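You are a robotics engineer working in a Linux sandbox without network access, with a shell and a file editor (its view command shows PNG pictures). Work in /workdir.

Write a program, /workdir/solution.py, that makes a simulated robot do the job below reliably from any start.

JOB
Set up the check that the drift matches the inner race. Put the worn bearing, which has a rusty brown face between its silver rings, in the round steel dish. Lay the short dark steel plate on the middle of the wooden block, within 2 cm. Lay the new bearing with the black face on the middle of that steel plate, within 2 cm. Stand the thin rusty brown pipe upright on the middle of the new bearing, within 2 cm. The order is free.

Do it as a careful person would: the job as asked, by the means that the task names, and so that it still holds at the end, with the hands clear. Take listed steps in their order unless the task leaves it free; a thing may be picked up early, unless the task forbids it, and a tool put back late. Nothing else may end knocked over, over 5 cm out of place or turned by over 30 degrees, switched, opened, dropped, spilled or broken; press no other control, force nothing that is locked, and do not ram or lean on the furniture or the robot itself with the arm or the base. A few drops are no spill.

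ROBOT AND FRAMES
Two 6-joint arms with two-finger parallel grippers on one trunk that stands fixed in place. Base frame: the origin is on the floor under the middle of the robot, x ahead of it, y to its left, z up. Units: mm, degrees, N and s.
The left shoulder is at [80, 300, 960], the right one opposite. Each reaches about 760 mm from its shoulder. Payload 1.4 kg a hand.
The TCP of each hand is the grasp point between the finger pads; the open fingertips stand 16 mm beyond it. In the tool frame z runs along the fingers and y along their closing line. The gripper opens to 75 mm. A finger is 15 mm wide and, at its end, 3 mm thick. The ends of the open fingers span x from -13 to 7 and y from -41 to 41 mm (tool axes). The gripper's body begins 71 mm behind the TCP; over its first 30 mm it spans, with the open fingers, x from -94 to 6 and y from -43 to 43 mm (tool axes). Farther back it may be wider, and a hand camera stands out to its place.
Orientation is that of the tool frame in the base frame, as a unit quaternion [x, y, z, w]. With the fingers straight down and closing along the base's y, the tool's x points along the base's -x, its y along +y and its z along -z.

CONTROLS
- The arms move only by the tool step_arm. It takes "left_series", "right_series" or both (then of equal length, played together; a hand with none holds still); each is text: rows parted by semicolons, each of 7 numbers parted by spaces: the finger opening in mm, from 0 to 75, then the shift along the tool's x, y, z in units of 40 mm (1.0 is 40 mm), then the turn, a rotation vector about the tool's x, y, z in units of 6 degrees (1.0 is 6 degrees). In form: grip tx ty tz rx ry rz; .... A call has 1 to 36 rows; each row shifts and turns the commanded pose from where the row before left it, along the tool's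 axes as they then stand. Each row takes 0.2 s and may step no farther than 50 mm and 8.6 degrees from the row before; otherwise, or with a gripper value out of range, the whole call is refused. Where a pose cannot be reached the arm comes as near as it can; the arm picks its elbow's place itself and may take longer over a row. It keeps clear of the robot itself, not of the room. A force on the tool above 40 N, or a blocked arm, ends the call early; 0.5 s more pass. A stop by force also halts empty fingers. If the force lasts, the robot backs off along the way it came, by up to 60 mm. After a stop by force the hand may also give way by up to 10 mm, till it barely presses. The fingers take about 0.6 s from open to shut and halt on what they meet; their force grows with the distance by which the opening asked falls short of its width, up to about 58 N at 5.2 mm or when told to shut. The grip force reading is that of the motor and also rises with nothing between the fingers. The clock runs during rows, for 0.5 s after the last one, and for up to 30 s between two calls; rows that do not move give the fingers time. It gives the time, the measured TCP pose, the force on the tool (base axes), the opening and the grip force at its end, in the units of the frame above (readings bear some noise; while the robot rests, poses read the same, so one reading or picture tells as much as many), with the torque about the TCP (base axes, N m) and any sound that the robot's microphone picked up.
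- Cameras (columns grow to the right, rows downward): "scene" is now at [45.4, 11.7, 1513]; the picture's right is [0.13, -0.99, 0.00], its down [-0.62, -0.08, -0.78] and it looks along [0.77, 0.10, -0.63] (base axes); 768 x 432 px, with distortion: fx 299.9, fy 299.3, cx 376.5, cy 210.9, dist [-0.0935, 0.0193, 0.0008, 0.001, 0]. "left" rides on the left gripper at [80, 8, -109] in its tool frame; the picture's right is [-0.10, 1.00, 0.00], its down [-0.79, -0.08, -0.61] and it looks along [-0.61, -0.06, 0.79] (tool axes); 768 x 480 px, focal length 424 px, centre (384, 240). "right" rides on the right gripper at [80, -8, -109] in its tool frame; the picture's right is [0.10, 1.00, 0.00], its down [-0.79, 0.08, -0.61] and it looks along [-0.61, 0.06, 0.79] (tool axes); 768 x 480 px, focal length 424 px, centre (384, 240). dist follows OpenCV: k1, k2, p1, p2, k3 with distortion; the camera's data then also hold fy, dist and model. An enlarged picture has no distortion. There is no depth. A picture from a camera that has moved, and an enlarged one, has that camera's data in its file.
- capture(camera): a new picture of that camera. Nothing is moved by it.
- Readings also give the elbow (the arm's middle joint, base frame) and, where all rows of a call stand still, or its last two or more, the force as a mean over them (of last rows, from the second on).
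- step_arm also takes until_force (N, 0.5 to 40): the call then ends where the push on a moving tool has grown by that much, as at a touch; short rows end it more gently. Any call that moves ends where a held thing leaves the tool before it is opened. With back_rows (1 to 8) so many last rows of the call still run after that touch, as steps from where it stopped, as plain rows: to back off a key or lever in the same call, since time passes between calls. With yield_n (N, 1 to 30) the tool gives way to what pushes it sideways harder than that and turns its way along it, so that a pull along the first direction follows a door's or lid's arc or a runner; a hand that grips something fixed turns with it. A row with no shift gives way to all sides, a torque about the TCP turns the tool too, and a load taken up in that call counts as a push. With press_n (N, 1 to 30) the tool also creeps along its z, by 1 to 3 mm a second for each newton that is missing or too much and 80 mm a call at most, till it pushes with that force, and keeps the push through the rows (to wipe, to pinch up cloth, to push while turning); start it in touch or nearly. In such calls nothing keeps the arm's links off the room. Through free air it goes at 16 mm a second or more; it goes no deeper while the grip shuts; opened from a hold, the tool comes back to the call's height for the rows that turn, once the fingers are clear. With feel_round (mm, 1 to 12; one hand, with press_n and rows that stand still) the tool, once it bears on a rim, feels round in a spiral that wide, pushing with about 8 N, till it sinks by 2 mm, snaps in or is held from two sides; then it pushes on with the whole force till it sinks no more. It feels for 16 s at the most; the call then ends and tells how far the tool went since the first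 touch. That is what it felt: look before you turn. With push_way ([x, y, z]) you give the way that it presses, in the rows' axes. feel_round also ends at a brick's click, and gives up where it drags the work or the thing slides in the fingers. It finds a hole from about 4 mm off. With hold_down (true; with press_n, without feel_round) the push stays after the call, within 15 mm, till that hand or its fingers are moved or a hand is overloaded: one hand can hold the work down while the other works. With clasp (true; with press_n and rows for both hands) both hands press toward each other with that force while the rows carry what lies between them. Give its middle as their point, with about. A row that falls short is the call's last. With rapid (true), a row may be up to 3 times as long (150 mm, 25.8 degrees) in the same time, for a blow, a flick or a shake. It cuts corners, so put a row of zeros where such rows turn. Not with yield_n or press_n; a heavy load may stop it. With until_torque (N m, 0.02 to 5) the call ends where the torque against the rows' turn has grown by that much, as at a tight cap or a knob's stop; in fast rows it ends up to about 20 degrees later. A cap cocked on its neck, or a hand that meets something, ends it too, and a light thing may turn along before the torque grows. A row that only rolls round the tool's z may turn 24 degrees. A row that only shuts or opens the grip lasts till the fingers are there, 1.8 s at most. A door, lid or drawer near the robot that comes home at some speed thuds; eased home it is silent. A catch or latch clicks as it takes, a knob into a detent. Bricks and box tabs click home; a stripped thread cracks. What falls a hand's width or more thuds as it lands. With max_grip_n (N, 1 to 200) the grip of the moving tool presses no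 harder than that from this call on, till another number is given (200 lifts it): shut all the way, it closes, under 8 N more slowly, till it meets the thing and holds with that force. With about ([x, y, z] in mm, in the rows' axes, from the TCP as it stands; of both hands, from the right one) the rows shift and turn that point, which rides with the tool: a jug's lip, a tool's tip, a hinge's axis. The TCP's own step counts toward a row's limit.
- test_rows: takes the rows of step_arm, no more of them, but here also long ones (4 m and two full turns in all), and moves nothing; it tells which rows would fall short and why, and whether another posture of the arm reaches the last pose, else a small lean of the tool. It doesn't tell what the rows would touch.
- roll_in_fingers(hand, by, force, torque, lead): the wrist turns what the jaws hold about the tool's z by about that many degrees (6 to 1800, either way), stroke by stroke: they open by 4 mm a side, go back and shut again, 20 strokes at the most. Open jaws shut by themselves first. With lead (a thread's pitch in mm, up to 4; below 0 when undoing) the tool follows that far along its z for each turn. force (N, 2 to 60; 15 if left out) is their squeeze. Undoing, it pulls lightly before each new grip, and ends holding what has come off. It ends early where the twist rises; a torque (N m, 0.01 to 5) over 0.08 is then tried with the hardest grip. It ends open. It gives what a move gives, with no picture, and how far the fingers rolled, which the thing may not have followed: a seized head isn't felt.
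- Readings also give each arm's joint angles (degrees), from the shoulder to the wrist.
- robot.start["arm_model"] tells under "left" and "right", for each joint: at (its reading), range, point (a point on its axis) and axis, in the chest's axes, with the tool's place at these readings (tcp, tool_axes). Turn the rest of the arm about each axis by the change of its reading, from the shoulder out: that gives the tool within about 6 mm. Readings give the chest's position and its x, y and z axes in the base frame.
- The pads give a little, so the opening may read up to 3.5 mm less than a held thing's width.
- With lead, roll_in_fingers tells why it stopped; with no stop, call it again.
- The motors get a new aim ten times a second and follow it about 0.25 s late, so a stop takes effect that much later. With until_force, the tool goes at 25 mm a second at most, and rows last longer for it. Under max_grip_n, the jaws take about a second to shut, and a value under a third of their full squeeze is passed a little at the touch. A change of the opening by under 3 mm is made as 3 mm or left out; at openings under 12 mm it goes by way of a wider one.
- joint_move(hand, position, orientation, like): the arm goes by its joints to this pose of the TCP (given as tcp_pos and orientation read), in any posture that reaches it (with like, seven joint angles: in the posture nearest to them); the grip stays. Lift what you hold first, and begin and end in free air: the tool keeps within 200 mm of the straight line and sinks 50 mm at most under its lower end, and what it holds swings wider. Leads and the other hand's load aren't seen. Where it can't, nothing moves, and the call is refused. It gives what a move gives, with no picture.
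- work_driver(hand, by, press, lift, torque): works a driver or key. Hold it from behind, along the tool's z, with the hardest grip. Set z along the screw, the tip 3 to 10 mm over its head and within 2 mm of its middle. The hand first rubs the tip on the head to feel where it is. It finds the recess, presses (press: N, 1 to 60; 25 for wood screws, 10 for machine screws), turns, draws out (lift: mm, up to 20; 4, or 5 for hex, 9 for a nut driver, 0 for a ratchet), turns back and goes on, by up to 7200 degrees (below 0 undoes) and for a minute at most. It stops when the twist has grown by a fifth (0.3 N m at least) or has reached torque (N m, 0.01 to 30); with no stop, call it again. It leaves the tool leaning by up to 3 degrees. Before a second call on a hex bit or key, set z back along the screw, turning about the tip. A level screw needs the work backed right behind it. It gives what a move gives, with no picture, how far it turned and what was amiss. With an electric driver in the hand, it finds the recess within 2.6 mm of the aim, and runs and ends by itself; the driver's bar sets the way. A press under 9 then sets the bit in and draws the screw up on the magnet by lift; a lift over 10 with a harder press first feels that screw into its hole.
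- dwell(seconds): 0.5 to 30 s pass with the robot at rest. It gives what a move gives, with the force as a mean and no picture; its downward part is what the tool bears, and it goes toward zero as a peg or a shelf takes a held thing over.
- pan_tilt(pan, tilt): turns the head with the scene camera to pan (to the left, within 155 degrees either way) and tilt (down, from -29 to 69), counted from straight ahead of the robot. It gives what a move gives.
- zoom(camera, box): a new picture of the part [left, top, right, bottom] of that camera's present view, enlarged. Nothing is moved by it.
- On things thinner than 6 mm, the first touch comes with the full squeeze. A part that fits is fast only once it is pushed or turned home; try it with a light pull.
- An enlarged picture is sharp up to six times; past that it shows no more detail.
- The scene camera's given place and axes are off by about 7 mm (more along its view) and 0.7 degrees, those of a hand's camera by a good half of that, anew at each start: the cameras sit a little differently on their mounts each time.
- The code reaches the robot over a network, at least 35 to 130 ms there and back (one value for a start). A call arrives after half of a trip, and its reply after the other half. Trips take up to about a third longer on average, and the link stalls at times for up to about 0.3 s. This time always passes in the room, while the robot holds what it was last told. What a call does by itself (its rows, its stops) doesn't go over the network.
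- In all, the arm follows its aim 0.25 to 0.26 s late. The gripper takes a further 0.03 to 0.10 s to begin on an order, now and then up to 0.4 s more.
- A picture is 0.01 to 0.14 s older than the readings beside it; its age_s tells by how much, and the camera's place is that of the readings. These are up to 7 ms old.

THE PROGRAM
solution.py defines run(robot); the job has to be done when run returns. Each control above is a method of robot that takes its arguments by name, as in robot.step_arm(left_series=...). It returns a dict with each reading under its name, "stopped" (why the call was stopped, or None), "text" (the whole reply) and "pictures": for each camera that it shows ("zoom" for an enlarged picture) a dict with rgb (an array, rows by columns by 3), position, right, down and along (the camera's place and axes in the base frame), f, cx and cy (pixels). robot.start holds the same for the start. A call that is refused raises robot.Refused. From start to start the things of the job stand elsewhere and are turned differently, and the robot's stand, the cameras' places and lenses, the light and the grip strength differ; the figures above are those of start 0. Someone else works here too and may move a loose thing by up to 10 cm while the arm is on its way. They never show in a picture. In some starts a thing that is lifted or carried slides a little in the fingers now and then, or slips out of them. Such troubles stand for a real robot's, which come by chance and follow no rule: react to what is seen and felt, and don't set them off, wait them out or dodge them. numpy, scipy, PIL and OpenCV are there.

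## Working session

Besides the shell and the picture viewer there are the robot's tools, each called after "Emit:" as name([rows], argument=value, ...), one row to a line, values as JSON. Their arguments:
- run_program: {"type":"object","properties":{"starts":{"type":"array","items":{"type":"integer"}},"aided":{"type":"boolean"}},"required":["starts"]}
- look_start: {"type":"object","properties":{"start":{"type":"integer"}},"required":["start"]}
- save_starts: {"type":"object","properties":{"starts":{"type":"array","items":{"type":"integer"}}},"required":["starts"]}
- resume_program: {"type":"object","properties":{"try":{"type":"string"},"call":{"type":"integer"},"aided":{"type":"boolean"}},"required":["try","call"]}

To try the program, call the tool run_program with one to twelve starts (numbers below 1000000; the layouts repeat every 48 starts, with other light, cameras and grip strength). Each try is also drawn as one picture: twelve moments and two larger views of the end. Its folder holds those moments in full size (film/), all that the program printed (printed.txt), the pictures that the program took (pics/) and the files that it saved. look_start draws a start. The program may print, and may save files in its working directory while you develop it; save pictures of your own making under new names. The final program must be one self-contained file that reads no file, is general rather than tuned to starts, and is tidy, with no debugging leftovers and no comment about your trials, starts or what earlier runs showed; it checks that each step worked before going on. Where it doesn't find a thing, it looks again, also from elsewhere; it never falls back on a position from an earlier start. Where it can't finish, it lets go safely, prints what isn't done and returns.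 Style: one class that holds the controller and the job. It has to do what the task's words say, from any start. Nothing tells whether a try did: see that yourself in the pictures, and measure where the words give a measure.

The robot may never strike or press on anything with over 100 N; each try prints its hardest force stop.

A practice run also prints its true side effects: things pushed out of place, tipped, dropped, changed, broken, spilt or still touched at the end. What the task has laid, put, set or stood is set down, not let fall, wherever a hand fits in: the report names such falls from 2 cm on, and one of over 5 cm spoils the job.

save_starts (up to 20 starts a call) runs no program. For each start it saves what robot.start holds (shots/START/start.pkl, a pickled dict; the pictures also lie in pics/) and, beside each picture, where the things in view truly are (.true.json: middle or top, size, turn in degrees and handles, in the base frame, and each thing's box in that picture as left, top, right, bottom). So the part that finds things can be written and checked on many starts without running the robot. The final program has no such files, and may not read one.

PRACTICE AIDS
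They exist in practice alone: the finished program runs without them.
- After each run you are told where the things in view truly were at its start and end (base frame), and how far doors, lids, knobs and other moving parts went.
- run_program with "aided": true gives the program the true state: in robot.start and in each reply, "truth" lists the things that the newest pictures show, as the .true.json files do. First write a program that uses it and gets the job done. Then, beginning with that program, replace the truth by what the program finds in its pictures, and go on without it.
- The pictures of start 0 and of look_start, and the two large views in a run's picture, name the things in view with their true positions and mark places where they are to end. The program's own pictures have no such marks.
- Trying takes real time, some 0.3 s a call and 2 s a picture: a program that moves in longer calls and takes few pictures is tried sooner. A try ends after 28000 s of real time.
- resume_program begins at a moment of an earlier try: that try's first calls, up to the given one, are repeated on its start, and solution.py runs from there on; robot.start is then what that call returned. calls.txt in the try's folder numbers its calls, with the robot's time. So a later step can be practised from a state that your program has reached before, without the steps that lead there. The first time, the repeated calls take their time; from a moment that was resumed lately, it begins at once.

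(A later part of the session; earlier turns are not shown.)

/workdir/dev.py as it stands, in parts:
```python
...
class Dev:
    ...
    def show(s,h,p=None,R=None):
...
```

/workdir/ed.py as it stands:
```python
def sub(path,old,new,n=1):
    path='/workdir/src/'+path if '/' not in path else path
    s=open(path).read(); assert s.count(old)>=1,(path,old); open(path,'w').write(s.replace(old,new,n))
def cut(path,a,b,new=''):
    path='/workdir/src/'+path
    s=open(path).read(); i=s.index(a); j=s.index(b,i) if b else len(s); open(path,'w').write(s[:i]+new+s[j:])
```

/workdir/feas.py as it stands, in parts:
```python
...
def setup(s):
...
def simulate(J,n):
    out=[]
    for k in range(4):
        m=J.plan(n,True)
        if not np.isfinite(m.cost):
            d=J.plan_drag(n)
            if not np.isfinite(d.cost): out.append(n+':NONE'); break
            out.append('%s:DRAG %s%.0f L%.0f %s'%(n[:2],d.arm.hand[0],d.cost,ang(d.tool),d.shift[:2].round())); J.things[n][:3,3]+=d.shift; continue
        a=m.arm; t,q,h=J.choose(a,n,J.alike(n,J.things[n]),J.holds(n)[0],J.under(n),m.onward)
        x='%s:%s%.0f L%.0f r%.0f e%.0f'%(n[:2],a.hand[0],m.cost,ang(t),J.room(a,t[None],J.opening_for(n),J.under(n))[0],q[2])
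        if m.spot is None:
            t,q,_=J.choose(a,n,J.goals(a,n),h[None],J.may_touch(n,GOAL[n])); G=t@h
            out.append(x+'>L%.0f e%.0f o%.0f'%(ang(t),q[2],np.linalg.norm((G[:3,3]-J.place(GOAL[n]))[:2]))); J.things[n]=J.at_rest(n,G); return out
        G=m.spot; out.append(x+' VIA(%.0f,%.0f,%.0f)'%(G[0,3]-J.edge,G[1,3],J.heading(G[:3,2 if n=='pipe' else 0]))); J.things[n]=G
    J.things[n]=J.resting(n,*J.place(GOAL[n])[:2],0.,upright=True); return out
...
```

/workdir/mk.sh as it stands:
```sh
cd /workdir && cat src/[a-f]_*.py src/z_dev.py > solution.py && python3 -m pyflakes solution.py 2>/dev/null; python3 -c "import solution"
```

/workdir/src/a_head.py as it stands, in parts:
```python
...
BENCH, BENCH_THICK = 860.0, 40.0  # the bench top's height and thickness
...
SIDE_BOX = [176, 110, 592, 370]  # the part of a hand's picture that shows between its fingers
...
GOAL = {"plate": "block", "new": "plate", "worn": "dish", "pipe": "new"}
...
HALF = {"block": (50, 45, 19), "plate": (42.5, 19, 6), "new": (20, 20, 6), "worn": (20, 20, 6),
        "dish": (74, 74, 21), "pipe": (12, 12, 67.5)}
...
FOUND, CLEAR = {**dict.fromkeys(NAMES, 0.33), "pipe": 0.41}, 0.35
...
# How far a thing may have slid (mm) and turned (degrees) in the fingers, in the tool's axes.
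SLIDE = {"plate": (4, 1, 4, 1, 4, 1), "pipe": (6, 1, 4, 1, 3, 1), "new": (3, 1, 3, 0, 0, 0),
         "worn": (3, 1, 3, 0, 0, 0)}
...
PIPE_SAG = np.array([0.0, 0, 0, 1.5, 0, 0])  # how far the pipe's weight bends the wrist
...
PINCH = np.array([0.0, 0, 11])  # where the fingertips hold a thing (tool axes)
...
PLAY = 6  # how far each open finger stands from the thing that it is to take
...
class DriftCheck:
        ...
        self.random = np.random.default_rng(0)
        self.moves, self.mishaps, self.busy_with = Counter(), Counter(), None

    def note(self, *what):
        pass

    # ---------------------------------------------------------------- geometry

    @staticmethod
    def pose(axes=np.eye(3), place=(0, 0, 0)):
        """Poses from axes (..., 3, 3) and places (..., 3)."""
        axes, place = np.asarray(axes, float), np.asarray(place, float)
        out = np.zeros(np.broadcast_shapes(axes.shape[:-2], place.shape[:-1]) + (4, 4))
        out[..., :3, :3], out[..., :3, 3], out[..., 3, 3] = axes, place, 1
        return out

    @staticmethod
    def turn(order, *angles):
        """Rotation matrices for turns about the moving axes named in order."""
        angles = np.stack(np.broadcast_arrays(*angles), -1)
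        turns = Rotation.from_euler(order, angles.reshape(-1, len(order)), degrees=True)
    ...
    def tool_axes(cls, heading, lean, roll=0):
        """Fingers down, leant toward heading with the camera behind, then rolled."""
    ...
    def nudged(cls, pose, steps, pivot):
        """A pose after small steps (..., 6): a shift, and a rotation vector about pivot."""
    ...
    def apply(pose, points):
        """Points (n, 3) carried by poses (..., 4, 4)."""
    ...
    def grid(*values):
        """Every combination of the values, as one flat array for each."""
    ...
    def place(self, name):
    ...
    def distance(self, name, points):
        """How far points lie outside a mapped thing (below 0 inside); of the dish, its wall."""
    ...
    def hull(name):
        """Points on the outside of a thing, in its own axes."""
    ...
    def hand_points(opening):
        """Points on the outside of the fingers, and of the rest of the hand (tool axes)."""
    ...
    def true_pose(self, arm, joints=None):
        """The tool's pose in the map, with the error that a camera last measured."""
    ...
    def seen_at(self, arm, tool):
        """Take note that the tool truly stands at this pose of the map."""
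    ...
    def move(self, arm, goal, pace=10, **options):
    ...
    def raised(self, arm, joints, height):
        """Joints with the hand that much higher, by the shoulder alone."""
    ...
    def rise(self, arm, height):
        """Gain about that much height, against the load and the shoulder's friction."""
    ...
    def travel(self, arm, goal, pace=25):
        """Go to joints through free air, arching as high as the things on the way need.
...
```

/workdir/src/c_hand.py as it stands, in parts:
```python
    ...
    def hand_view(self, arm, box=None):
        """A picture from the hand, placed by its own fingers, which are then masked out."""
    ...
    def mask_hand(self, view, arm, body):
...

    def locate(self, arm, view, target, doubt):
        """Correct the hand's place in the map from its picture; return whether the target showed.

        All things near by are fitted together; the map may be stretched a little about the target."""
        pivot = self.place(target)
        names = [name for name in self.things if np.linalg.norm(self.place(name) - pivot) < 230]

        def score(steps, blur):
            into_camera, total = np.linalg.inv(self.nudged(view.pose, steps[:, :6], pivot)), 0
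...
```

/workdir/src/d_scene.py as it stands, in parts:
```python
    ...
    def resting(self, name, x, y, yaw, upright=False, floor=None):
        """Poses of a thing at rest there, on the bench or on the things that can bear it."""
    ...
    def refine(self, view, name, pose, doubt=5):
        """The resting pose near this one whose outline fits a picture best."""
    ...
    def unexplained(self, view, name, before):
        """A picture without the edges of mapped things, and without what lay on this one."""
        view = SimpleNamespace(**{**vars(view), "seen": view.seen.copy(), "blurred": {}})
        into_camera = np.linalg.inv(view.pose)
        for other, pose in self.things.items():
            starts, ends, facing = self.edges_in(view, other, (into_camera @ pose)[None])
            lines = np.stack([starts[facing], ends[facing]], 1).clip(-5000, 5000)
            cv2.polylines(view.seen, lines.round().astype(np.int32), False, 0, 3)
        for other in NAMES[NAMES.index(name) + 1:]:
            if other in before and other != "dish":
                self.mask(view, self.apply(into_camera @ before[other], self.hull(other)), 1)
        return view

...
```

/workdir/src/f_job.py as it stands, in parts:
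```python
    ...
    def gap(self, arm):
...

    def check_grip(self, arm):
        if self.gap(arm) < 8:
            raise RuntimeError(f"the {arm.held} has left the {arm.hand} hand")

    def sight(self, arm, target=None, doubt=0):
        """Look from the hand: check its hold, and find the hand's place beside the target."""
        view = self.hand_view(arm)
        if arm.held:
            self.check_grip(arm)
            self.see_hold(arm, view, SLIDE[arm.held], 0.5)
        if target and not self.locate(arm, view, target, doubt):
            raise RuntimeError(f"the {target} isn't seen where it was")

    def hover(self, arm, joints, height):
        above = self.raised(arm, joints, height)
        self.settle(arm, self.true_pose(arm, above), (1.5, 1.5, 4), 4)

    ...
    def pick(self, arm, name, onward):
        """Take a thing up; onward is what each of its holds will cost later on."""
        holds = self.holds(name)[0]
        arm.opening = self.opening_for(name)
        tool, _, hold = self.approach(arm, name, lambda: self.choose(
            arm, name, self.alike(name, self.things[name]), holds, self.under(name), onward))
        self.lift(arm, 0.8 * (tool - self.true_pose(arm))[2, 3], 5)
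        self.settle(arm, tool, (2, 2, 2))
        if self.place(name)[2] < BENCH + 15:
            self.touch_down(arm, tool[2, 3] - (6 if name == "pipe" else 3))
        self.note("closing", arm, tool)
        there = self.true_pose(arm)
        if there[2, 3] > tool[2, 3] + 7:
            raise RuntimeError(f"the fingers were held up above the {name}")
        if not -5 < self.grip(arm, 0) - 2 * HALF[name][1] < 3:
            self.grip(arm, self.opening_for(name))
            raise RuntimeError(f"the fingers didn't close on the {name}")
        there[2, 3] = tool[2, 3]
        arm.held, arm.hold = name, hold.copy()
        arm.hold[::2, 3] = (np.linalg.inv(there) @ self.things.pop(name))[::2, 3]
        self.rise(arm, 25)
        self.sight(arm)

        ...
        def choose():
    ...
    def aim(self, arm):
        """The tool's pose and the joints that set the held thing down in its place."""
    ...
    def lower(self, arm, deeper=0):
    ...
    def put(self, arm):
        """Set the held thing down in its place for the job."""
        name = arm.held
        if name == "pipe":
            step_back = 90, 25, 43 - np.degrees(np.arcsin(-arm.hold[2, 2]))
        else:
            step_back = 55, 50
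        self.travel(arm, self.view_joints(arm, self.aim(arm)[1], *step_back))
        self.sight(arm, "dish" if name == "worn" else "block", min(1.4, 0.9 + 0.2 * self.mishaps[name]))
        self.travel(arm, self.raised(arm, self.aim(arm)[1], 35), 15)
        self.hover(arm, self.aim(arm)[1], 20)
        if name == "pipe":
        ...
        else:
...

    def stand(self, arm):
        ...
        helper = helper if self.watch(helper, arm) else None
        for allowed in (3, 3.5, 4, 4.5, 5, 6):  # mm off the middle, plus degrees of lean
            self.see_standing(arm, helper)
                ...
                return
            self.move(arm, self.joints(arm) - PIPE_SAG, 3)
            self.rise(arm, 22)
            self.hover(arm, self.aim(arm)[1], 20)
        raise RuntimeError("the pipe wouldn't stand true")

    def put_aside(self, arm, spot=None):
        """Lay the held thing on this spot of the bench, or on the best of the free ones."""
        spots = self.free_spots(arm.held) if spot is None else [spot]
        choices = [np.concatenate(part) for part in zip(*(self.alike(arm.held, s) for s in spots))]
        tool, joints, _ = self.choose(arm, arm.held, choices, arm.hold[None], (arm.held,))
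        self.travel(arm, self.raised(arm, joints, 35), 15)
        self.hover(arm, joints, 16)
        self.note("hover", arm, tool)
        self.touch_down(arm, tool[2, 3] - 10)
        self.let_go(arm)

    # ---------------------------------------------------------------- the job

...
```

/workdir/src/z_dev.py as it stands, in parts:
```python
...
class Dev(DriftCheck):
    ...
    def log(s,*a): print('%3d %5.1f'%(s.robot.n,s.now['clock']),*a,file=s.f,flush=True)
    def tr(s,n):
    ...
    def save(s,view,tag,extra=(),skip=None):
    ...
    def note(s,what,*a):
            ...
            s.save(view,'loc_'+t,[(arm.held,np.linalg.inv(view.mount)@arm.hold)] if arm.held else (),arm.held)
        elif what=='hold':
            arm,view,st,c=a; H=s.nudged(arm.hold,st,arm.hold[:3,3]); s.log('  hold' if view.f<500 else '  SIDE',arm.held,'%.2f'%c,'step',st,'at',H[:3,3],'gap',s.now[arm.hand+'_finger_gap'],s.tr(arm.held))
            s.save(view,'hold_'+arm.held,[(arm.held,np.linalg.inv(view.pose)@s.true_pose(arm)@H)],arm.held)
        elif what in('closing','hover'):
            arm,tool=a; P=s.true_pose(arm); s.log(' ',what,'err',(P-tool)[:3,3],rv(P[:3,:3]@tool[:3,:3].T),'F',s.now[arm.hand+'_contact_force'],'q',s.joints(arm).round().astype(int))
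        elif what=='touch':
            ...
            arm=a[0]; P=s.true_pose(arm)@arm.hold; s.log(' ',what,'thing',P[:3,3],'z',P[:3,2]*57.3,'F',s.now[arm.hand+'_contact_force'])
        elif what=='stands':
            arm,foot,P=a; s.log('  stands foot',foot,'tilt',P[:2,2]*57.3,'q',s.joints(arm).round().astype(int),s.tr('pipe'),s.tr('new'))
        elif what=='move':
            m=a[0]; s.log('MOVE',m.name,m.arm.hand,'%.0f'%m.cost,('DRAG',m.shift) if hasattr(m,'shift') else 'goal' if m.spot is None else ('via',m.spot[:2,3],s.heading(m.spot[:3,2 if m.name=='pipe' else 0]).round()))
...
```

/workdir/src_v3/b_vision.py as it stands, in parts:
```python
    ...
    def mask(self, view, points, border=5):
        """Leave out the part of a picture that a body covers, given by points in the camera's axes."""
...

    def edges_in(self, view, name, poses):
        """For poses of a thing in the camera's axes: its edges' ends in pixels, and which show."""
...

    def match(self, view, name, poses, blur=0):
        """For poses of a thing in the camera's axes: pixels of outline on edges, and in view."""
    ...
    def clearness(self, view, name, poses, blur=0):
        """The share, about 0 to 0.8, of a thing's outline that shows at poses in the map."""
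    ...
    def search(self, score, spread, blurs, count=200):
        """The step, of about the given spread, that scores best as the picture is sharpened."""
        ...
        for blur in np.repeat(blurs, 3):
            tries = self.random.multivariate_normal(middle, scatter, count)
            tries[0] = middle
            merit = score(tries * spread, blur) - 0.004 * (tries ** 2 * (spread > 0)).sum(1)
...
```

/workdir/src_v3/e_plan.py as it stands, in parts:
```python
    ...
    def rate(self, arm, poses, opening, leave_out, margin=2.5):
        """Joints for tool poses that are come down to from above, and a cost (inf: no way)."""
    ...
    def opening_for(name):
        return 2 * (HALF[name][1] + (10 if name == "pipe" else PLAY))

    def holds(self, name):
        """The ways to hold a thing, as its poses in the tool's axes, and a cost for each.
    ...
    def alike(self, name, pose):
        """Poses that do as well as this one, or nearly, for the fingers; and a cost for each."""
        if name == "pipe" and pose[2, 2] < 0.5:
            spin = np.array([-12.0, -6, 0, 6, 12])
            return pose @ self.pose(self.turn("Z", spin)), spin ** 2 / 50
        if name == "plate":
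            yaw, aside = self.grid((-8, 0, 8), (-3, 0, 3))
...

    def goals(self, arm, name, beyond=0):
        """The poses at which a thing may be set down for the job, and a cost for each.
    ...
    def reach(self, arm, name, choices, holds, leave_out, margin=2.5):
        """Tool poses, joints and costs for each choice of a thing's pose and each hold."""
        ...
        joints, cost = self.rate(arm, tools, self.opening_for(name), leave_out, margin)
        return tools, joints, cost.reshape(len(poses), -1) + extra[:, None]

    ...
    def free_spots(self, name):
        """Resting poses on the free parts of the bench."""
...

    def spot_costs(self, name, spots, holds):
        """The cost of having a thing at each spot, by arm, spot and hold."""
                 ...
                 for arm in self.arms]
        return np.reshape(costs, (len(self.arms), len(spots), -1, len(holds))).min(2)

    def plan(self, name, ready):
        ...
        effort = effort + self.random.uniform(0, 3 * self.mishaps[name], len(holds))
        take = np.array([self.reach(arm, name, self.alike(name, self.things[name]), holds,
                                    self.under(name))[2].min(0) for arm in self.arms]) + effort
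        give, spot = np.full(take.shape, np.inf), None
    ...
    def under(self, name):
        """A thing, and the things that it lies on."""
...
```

```bash
cd /workdir && python3 - <<'EOF'
from ed import *
sub('a_head.py','"pipe": (6, 1, 4, 1, 3, 1)','"pipe": (6, 1, 4, 1, 4, 1)')
sub('b_vision.py','''            tries = self.random.multivariate_normal(middle, scatter, count)
''','''            tries = self.random.multivariate_normal(middle, scatter, count).clip(-3.5, 3.5)
''')
sub('b_vision.py','''    def edges_in(''','''    @staticmethod
    def copy_of(view):
        return SimpleNamespace(**{**vars(view), "seen": view.seen.copy(), "blurred": {}})

    def edges_in(''')
sub('d_scene.py','''view = SimpleNamespace(**{**vars(view), "seen": view.seen.copy(), "blurred": {}})''','view = self.copy_of(view)')
cut('c_hand.py','    def locate',None,'''    def locate(self, arm, picture, target, doubt):
        """Correct the hand's place in the map from its picture; return whether the target showed.

        All things near by are fitted together; the map may be stretched a little about the target."""
        pivot, view = self.place(target), self.copy_of(picture)
        names = [name for name in self.things if np.linalg.norm(self.place(name) - pivot) < 230]
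        for holder in self.arms:
            if holder.held:
                load = np.linalg.inv(view.pose) @ self.true_pose(holder) @ holder.hold
                self.mask(view, self.apply(load, self.hull(holder.held) * 1.05))

        def score(steps, blur):
            into_camera, total = np.linalg.inv(self.nudged(view.pose, steps[:, :6], pivot)), 0
            for name in names:
                stretch = self.pose(place=steps[:, 6:] * (self.place(name) - pivot))
                on_edges, in_view = self.match(view, name, into_camera @ stretch @ self.things[name],
                                               blur)
                total = total + (1 if name == target else 0.4) * on_edges / (in_view + 150)
            return total

        spread = (*(doubt * np.array([12, 12, 8, 2.5, 2.5, 2.5])), 0.015, 0.012, 0)
        blurs = (8, 5, 3, 2, 1, 0, 0) if doubt > 0.5 else (4, 2, 1, 0, 0)
        steps = np.array([self.search(score, spread, blurs, 250) for _ in range(3)])
        view.pose = self.nudged(view.pose, steps[np.argmax(score(steps, 0)), :6], pivot)
        seen = self.refine(view, target, self.things[target], 2)
        clear = self.clearness(view, target, seen[None])[0]
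        if clear < CLEAR - (0 if doubt > 0.5 else 0.07):
            self.note("located", arm, view, target, clear)
            return False
        picture.pose, self.things[target] = view.pose, seen
        self.seen_at(arm, view.pose @ np.linalg.inv(view.mount))
        self.note("located", arm, view, target, clear)
        return True

    def see_hold(self, arm, views):
        """Measure how the hand holds its thing."""
        tool, middle, slide = self.true_pose(arm), arm.hold[:3, 3], SLIDE[arm.held]

        def score(steps, blur):
            poses = tool @ self.nudged(arm.hold, steps, middle)
            return np.mean([self.clearness(view, arm.held, poses, blur) for view in views], 0)

        steps = np.array([self.search(score, slide, (6, 3, 1.5, 0, 0))
                          for _ in range(3 * len(views))])
        clear = score(steps, 0)
        step = steps[np.argmax(clear)]
        self.note("hold", arm, views, step, clear.max())
        if len(views) == 1:  # a small step may be the picture's noise, and counts in part
            step *= np.clip(np.linalg.norm(step / np.maximum(slide, 2)) / 2, 0.5, 1)
        if clear.max() > 0.27:
            arm.hold = self.nudged(arm.hold, step, middle)

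    def watch(self, helper, arm):
        """Bring the free hand to where it sees the stack from the side; return whether it does."""
        aside, back, height = self.grid(range(40, 91, 10), range(220, 421, 40), (150, 180))
        heading = self.heading(self.true_pose(arm)[:3, 2]) - np.sign(helper.points[0, 1]) * aside
        places = self.place("new") - self.turn("Z", heading)[:, :, 0] * back[:, None]
        places[:, 2] = BENCH + height
        joints, cost = self.rate(helper, self.pose(self.tool_axes(heading, 33), places), 75, ())
        if not np.isfinite(cost).any():
            return False
        helper.opening = 75.0
        self.travel(helper, joints[np.argmin(cost + back / 15 - aside / 3)])
        return self.locate(helper, self.hand_view(helper), "block", 1.3)

    def side_views(self, helper, arm):
        """The watching hand's picture, placed by the new bearing; or none, if that doesn't show."""
        view, bearing = self.hand_view(helper, SIDE_BOX), self.things["new"]
        self.mask_hand(view, arm, self.hand_points(0)[1])
        if not self.locate(helper, view, "new", 0.3):
            return []
        view.pose[:3, 3] += (bearing - self.things["new"])[:3, 3]
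        self.things["new"] = bearing
        return [view]
''')
cut('f_job.py','    def sight','    def hover','''    def sight(self, arm, target=None, doubt=0, helper=None):
        """Look from the hand: find its place beside the target, and check its hold."""
        views = [self.hand_view(arm)]
        self.check_grip(arm)
        if target and not self.locate(arm, views[0], target, doubt):
            raise RuntimeError(f"the {target} isn't seen where it was")
        if helper:
            views += self.side_views(helper, arm)
        if arm.held:
            self.see_hold(arm, views)

''')
sub('f_job.py','''    def check_grip(self, arm):
        if self.gap(arm) < 8:''','''    def check_grip(self, arm):
        if arm.held and self.gap(arm) < 8:''')
cut('f_job.py','        for allowed in (3, 3.5','            self.move(arm, self.joints(arm) - PIPE_SAG','''        self.sight(arm, "new", 0.3, helper)
        for allowed in (3.5, 4, 4.5, 5, 5.5):
            self.hover(arm, self.aim(arm)[1], 20)
            self.sight(arm, "new", 0.3, helper)
            self.lower(arm)
            self.move(arm, self.joints(arm) + PIPE_SAG, 3)
            self.sight(arm, "new", 0.3, helper)
            if self.unsteadiness(arm) < allowed:
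                return
''')
sub('f_job.py','''            self.rise(arm, 22)
            self.hover(arm, self.aim(arm)[1], 20)
        raise RuntimeError("the pipe wouldn't stand true")
''','''            self.rise(arm, 22)
        raise RuntimeError("the pipe wouldn't stand true")

    def unsteadiness(self, arm):
        """How far the held pipe's foot is from its place (mm), plus its lean (degrees).

        Sideways counts less, as the opening fingers keep the pipe from rocking that way."""
        tool = self.true_pose(arm)
        pipe = tool @ arm.hold
        foot = pipe[:3, 3] - HALF["pipe"][2] * pipe[:3, 2] - self.place("new") - (0, 0, HALF["new"][2])
        ahead = self.turn("Z", self.heading(tool[:3, 2]))
        astray = np.abs(foot @ ahead)
        astray[:2] += np.degrees(np.abs(pipe[:3, 2] @ ahead))[:2]
        self.note("stands", arm, foot @ ahead, pipe[:3, 2] @ ahead, ahead)
        return np.linalg.norm(astray * (1, 0.6, 0.6))
''')
# skewed grasps of the lying pipe
sub('e_plan.py','''            spin = np.array([-12.0, -6, 0, 6, 12])
            return pose @ self.pose(self.turn("Z", spin)), spin ** 2 / 50
''','''            skew, spin = self.grid((-30, -20, -10, 0, 10, 20, 30), (-12, -6, 0, 6, 12))
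            return (self.pose(self.turn("Z", skew) @ pose[:3, :3] @ self.turn("Z", spin), pose[:3, 3]),
                    np.abs(skew) / 1.5 + spin ** 2 / 50)
''')
sub('e_plan.py','''    def goals(''','''    def grasps(self, name, holds):
        """The poses by which a mapped thing may be taken, and their cost with each hold."""
        poses, extra = self.alike(name, self.things[name])
        extra = extra[:, None] + np.zeros(len(holds))
        if name == "pipe":  # the closing fingers turn it about its middle, if they take it there
            pinches = (poses[:, None] @ np.linalg.inv(holds) @ (*PINCH, 1))[..., :3]
            extra[self.distance(name, pinches) > -5] = np.inf
        return poses, extra

    def goals(''')
sub('e_plan.py','''cost.reshape(len(poses), -1) + extra[:, None]''','''cost.reshape(len(poses), -1) + extra.reshape(len(poses), -1)''')
sub('e_plan.py','''        take = np.array([self.reach(arm, name, self.alike(name, self.things[name]), holds,
                                    self.under(name))[2].min(0) for arm in self.arms]) + effort''','''        take = effort + [self.reach(arm, name, self.grasps(name, holds), holds,
                                    self.under(name))[2].min(0) for arm in self.arms]''')
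sub('f_job.py','arm, name, self.alike(name, self.things[name]), holds,','arm, name, self.grasps(name, holds), holds,')
sub('/workdir/feas.py','J.alike(n,J.things[n])','J.grasps(n,J.holds(n)[0])')
cut('z_dev.py',"        elif what=='hold':","        elif what in('closing'",'''        elif what=='hold':
            arm,views,st,c=a; H=s.nudged(arm.hold,st,arm.hold[:3,3]); s.log('  hold' if len(views)<2 else '  SIDE',arm.held,'%.2f'%c,'step',st,'at',H[:3,3],'gap',s.now[arm.hand+'_finger_gap'],s.tr(arm.held))
            for i,view in enumerate(views): s.save(view,'hold%d_'%i+arm.held,[(arm.held,np.linalg.inv(view.pose)@s.true_pose(arm)@H)],arm.held)
            if len(views)>1: pickle.dump(dict(views=[dict(rgb=v.rgb.astype(np.uint8),seen=v.seen.astype(np.uint8),pose=v.pose,f=v.f,centre=v.centre) for v in views],tool=s.true_pose(arm),hold=arm.hold,things=s.things,truth=s.robot.truth),open('side%03d.pkl'%s.robot.n,'wb'))
''')
cut('z_dev.py',"        elif what=='stands':","        elif what=='move'",'''        elif what=='stands':
            arm,foot,ax,A=a; T=s.robot.truth; s.log('  stands foot',foot,'tilt',ax[:2]*57.3,'mid',(foot+67.5*ax)[:2],'q',s.joints(arm).round().astype(int),*(('TRUE mid',((T['pipe'][1]-T['new'][1])@A)[:2],'t',T['pipe'][3]) if 'pipe' in T and 'new' in T else ()))
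''')
EOF
sh mk.sh; cat > t4.py <<'EOF'
from feas import *
J=setup(19)
for n in ('plate','new','worn'): J.things[n]=J.resting(n,*J.place(GOAL[n])[:2],0.,upright=True)
h=J.holds('pipe')[0]; P=J.things['pipe']; p,e=J.grasps('pipe',h); print(np.isfinite(e).mean(1).reshape(5,7)[2], np.isfinite(e[17]).all())
for x in (580,620,660,700,740):
    row=[]
    for yaw in range(0,360,30):
        J.things['pipe']=J.resting('pipe',float(x),-380.,float(yaw),floor=BENCH)
        row.append(min(J.reach(a,'pipe',J.grasps('pipe',h),h,('pipe',))[2].min() for a in J.arms))
    print(x,np.round(row))
J.things['pipe']=P; t=time.time(); print(simulate(J,'pipe'),time.time()-t)
EOF
python3 t4.py
```

```text
[0.6 0.6 1.  1.  1.  0.6 0.6] True
580 [0. 1. 3. 3. 2. 1. 0. 1. 2. 3. 2. 1.]
620 [0. 1. 3. 8. 2. 1. 0. 1. 3. 8. 2. 1.]
660 [ 0.  2.  8. 19.  3.  1.  0.  2.  9. 19.  3.  1.]
700 [ 0.  4. 19. inf 11.  1.  0.  4. 20. inf 11.  1.]
740 [inf inf inf inf inf inf inf inf inf inf inf inf]
['pi:r20 L15 r62 e69 VIA(45,-200,-90)', 'pi:r6 L30 r27 e70>L59 e83 o0'] 2.0254414081573486
```

```bash
cd /workdir && python3 - <<'EOF'
from ed import *
sub('e_plan.py','(-30, -20, -10, 0, 10, 20, 30), (-12, -6, 0, 6, 12)','(-24, -12, 0, 12, 24), (-12, -6, 0, 6, 12)')
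sub('e_plan.py','(10 if name == "pipe" else PLAY)','(13 if name == "pipe" else PLAY)')
sub('e_plan.py','extra[self.distance(name, pinches) > -5] = np.inf','''aside = (pinches - self.place(name)) @ self.things[name][:3, 1]
            extra[np.abs(aside) > 4] = np.inf''')
sub('e_plan.py','if name == "pipe":  # the closing fingers','if name == "pipe" and poses[0, 2, 2] < 0.5:  # the closing fingers')
sub('e_plan.py','  # the closing fingers turn it about its middle, if they take it there\n','\n            # Fingers that stand askew turn the pipe as they close; that works at its middle.\n')
EOF
sh mk.sh; sed -i 's/reshape(5,7)\[2\], np.isfinite(e\[17\])/reshape(5,5), np.isfinite(e[12])/' t4.py; python3 t4.py; python3 feas.py pipe 0 6 15 18 21 27 39 41
```

```text
[[0.6 0.6 1.  0.6 0.6]
 [0.6 0.6 1.  0.6 0.6]
 [0.6 0.6 1.  0.6 0.6]
 [0.6 0.6 1.  0.6 0.6]
 [0.6 0.6 1.  0.6 0.6]] True
580 [0. 1. 3. 3. 2. 1. 0. 1. 2. 3. 2. 1.]
620 [0. 1. 3. 8. 2. 1. 0. 1. 3. 8. 2. 1.]
660 [ 0.  2.  8. 21.  3.  1.  0.  2.  9. 21.  3.  1.]
700 [ 0.  4. 20. inf 12.  1.  0.  4. 21. inf 12.  1.]
740 [inf inf inf inf inf inf inf inf inf inf inf inf]
['pi:r20 L15 r59 e69 VIA(45,-200,-90)', 'pi:r6 L30 r27 e70>L59 e83 o0'] 1.8254053592681885
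0 pi:r20 L15 r58 e69 VIA(45,-200,-90)|pi:r6 L30 r27 e69>L59 e83 o0 2s
6 pi:r46 L40 r38 e79 VIA(45,-200,-90)|pi:r19 L21 r35 e53>L69 e44 o0 1s
15 pi:r26 L45 r26 e103 VIA(70,-250,-110)|pi:r10 L30 r27 e52>L59 e77 o0 1s
18 pi:r18 L0 r51 e83 VIA(45,-250,90)|pi:r6 L30 r26 e92>L59 e111 o0 3s
21 pi:r26 L45 r26 e101 VIA(70,-200,-100)|pi:r10 L31 r27 e54>L59 e46 o0 1s
27 pi:r25 L45 r26 e101 VIA(70,-250,120)|pi:r10 L30 r18 e50>L59 e68 o0 1s
39 pi:r26 L45 r26 e103 VIA(70,-350,-120)|pi:r10 L30 r27 e50>L59 e73 o0 1s
41 pi:r26 L45 r26 e103 VIA(70,-350,-120)|pi:r10 L30 r27 e51>L59 e75 o0 1s
```

```bash
cd /workdir && python3 - <<'EOF'
from ed import *
cut('e_plan.py','    def spot_costs','        return np.reshape(costs','''    def at_spots(self, name, spots):
        """The poses that put a thing just as it lies at each of these spots; none costs anything."""
        poses = np.concatenate([poses[extra == 0] for poses, extra in
                                (self.alike(name, spot) for spot in spots)])
        return poses, np.zeros(len(poses))

    def spot_costs(self, name, spots, holds):
        """The cost of having a thing at each spot, by arm, spot and hold."""
        choices = self.at_spots(name, spots)
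        costs = [self.reach(arm, name, choices, holds, (name,))[2] for arm in self.arms]
''')
cut('f_job.py','        spots = self.free_spots(arm.held) if','        self.travel(arm, self.raised(arm, joints, 35), 15)\n        self.hover(arm, joints, 16)','''        name = arm.held
        choices = self.at_spots(name, self.free_spots(name)) if spot is None else self.alike(name, spot)
        tool, joints, _ = self.choose(arm, name, choices, arm.hold[None], (name,))
''')
EOF
sh mk.sh; python3 feas.py pipe 0 6
```

```text
0 pi:r20 L15 r58 e69 VIA(45,-200,-90)|pi:r6 L30 r27 e69>L59 e83 o0 2s
6 pi:r46 L40 r38 e79 VIA(45,-200,-90)|pi:r19 L21 r35 e53>L69 e44 o0 1s
```

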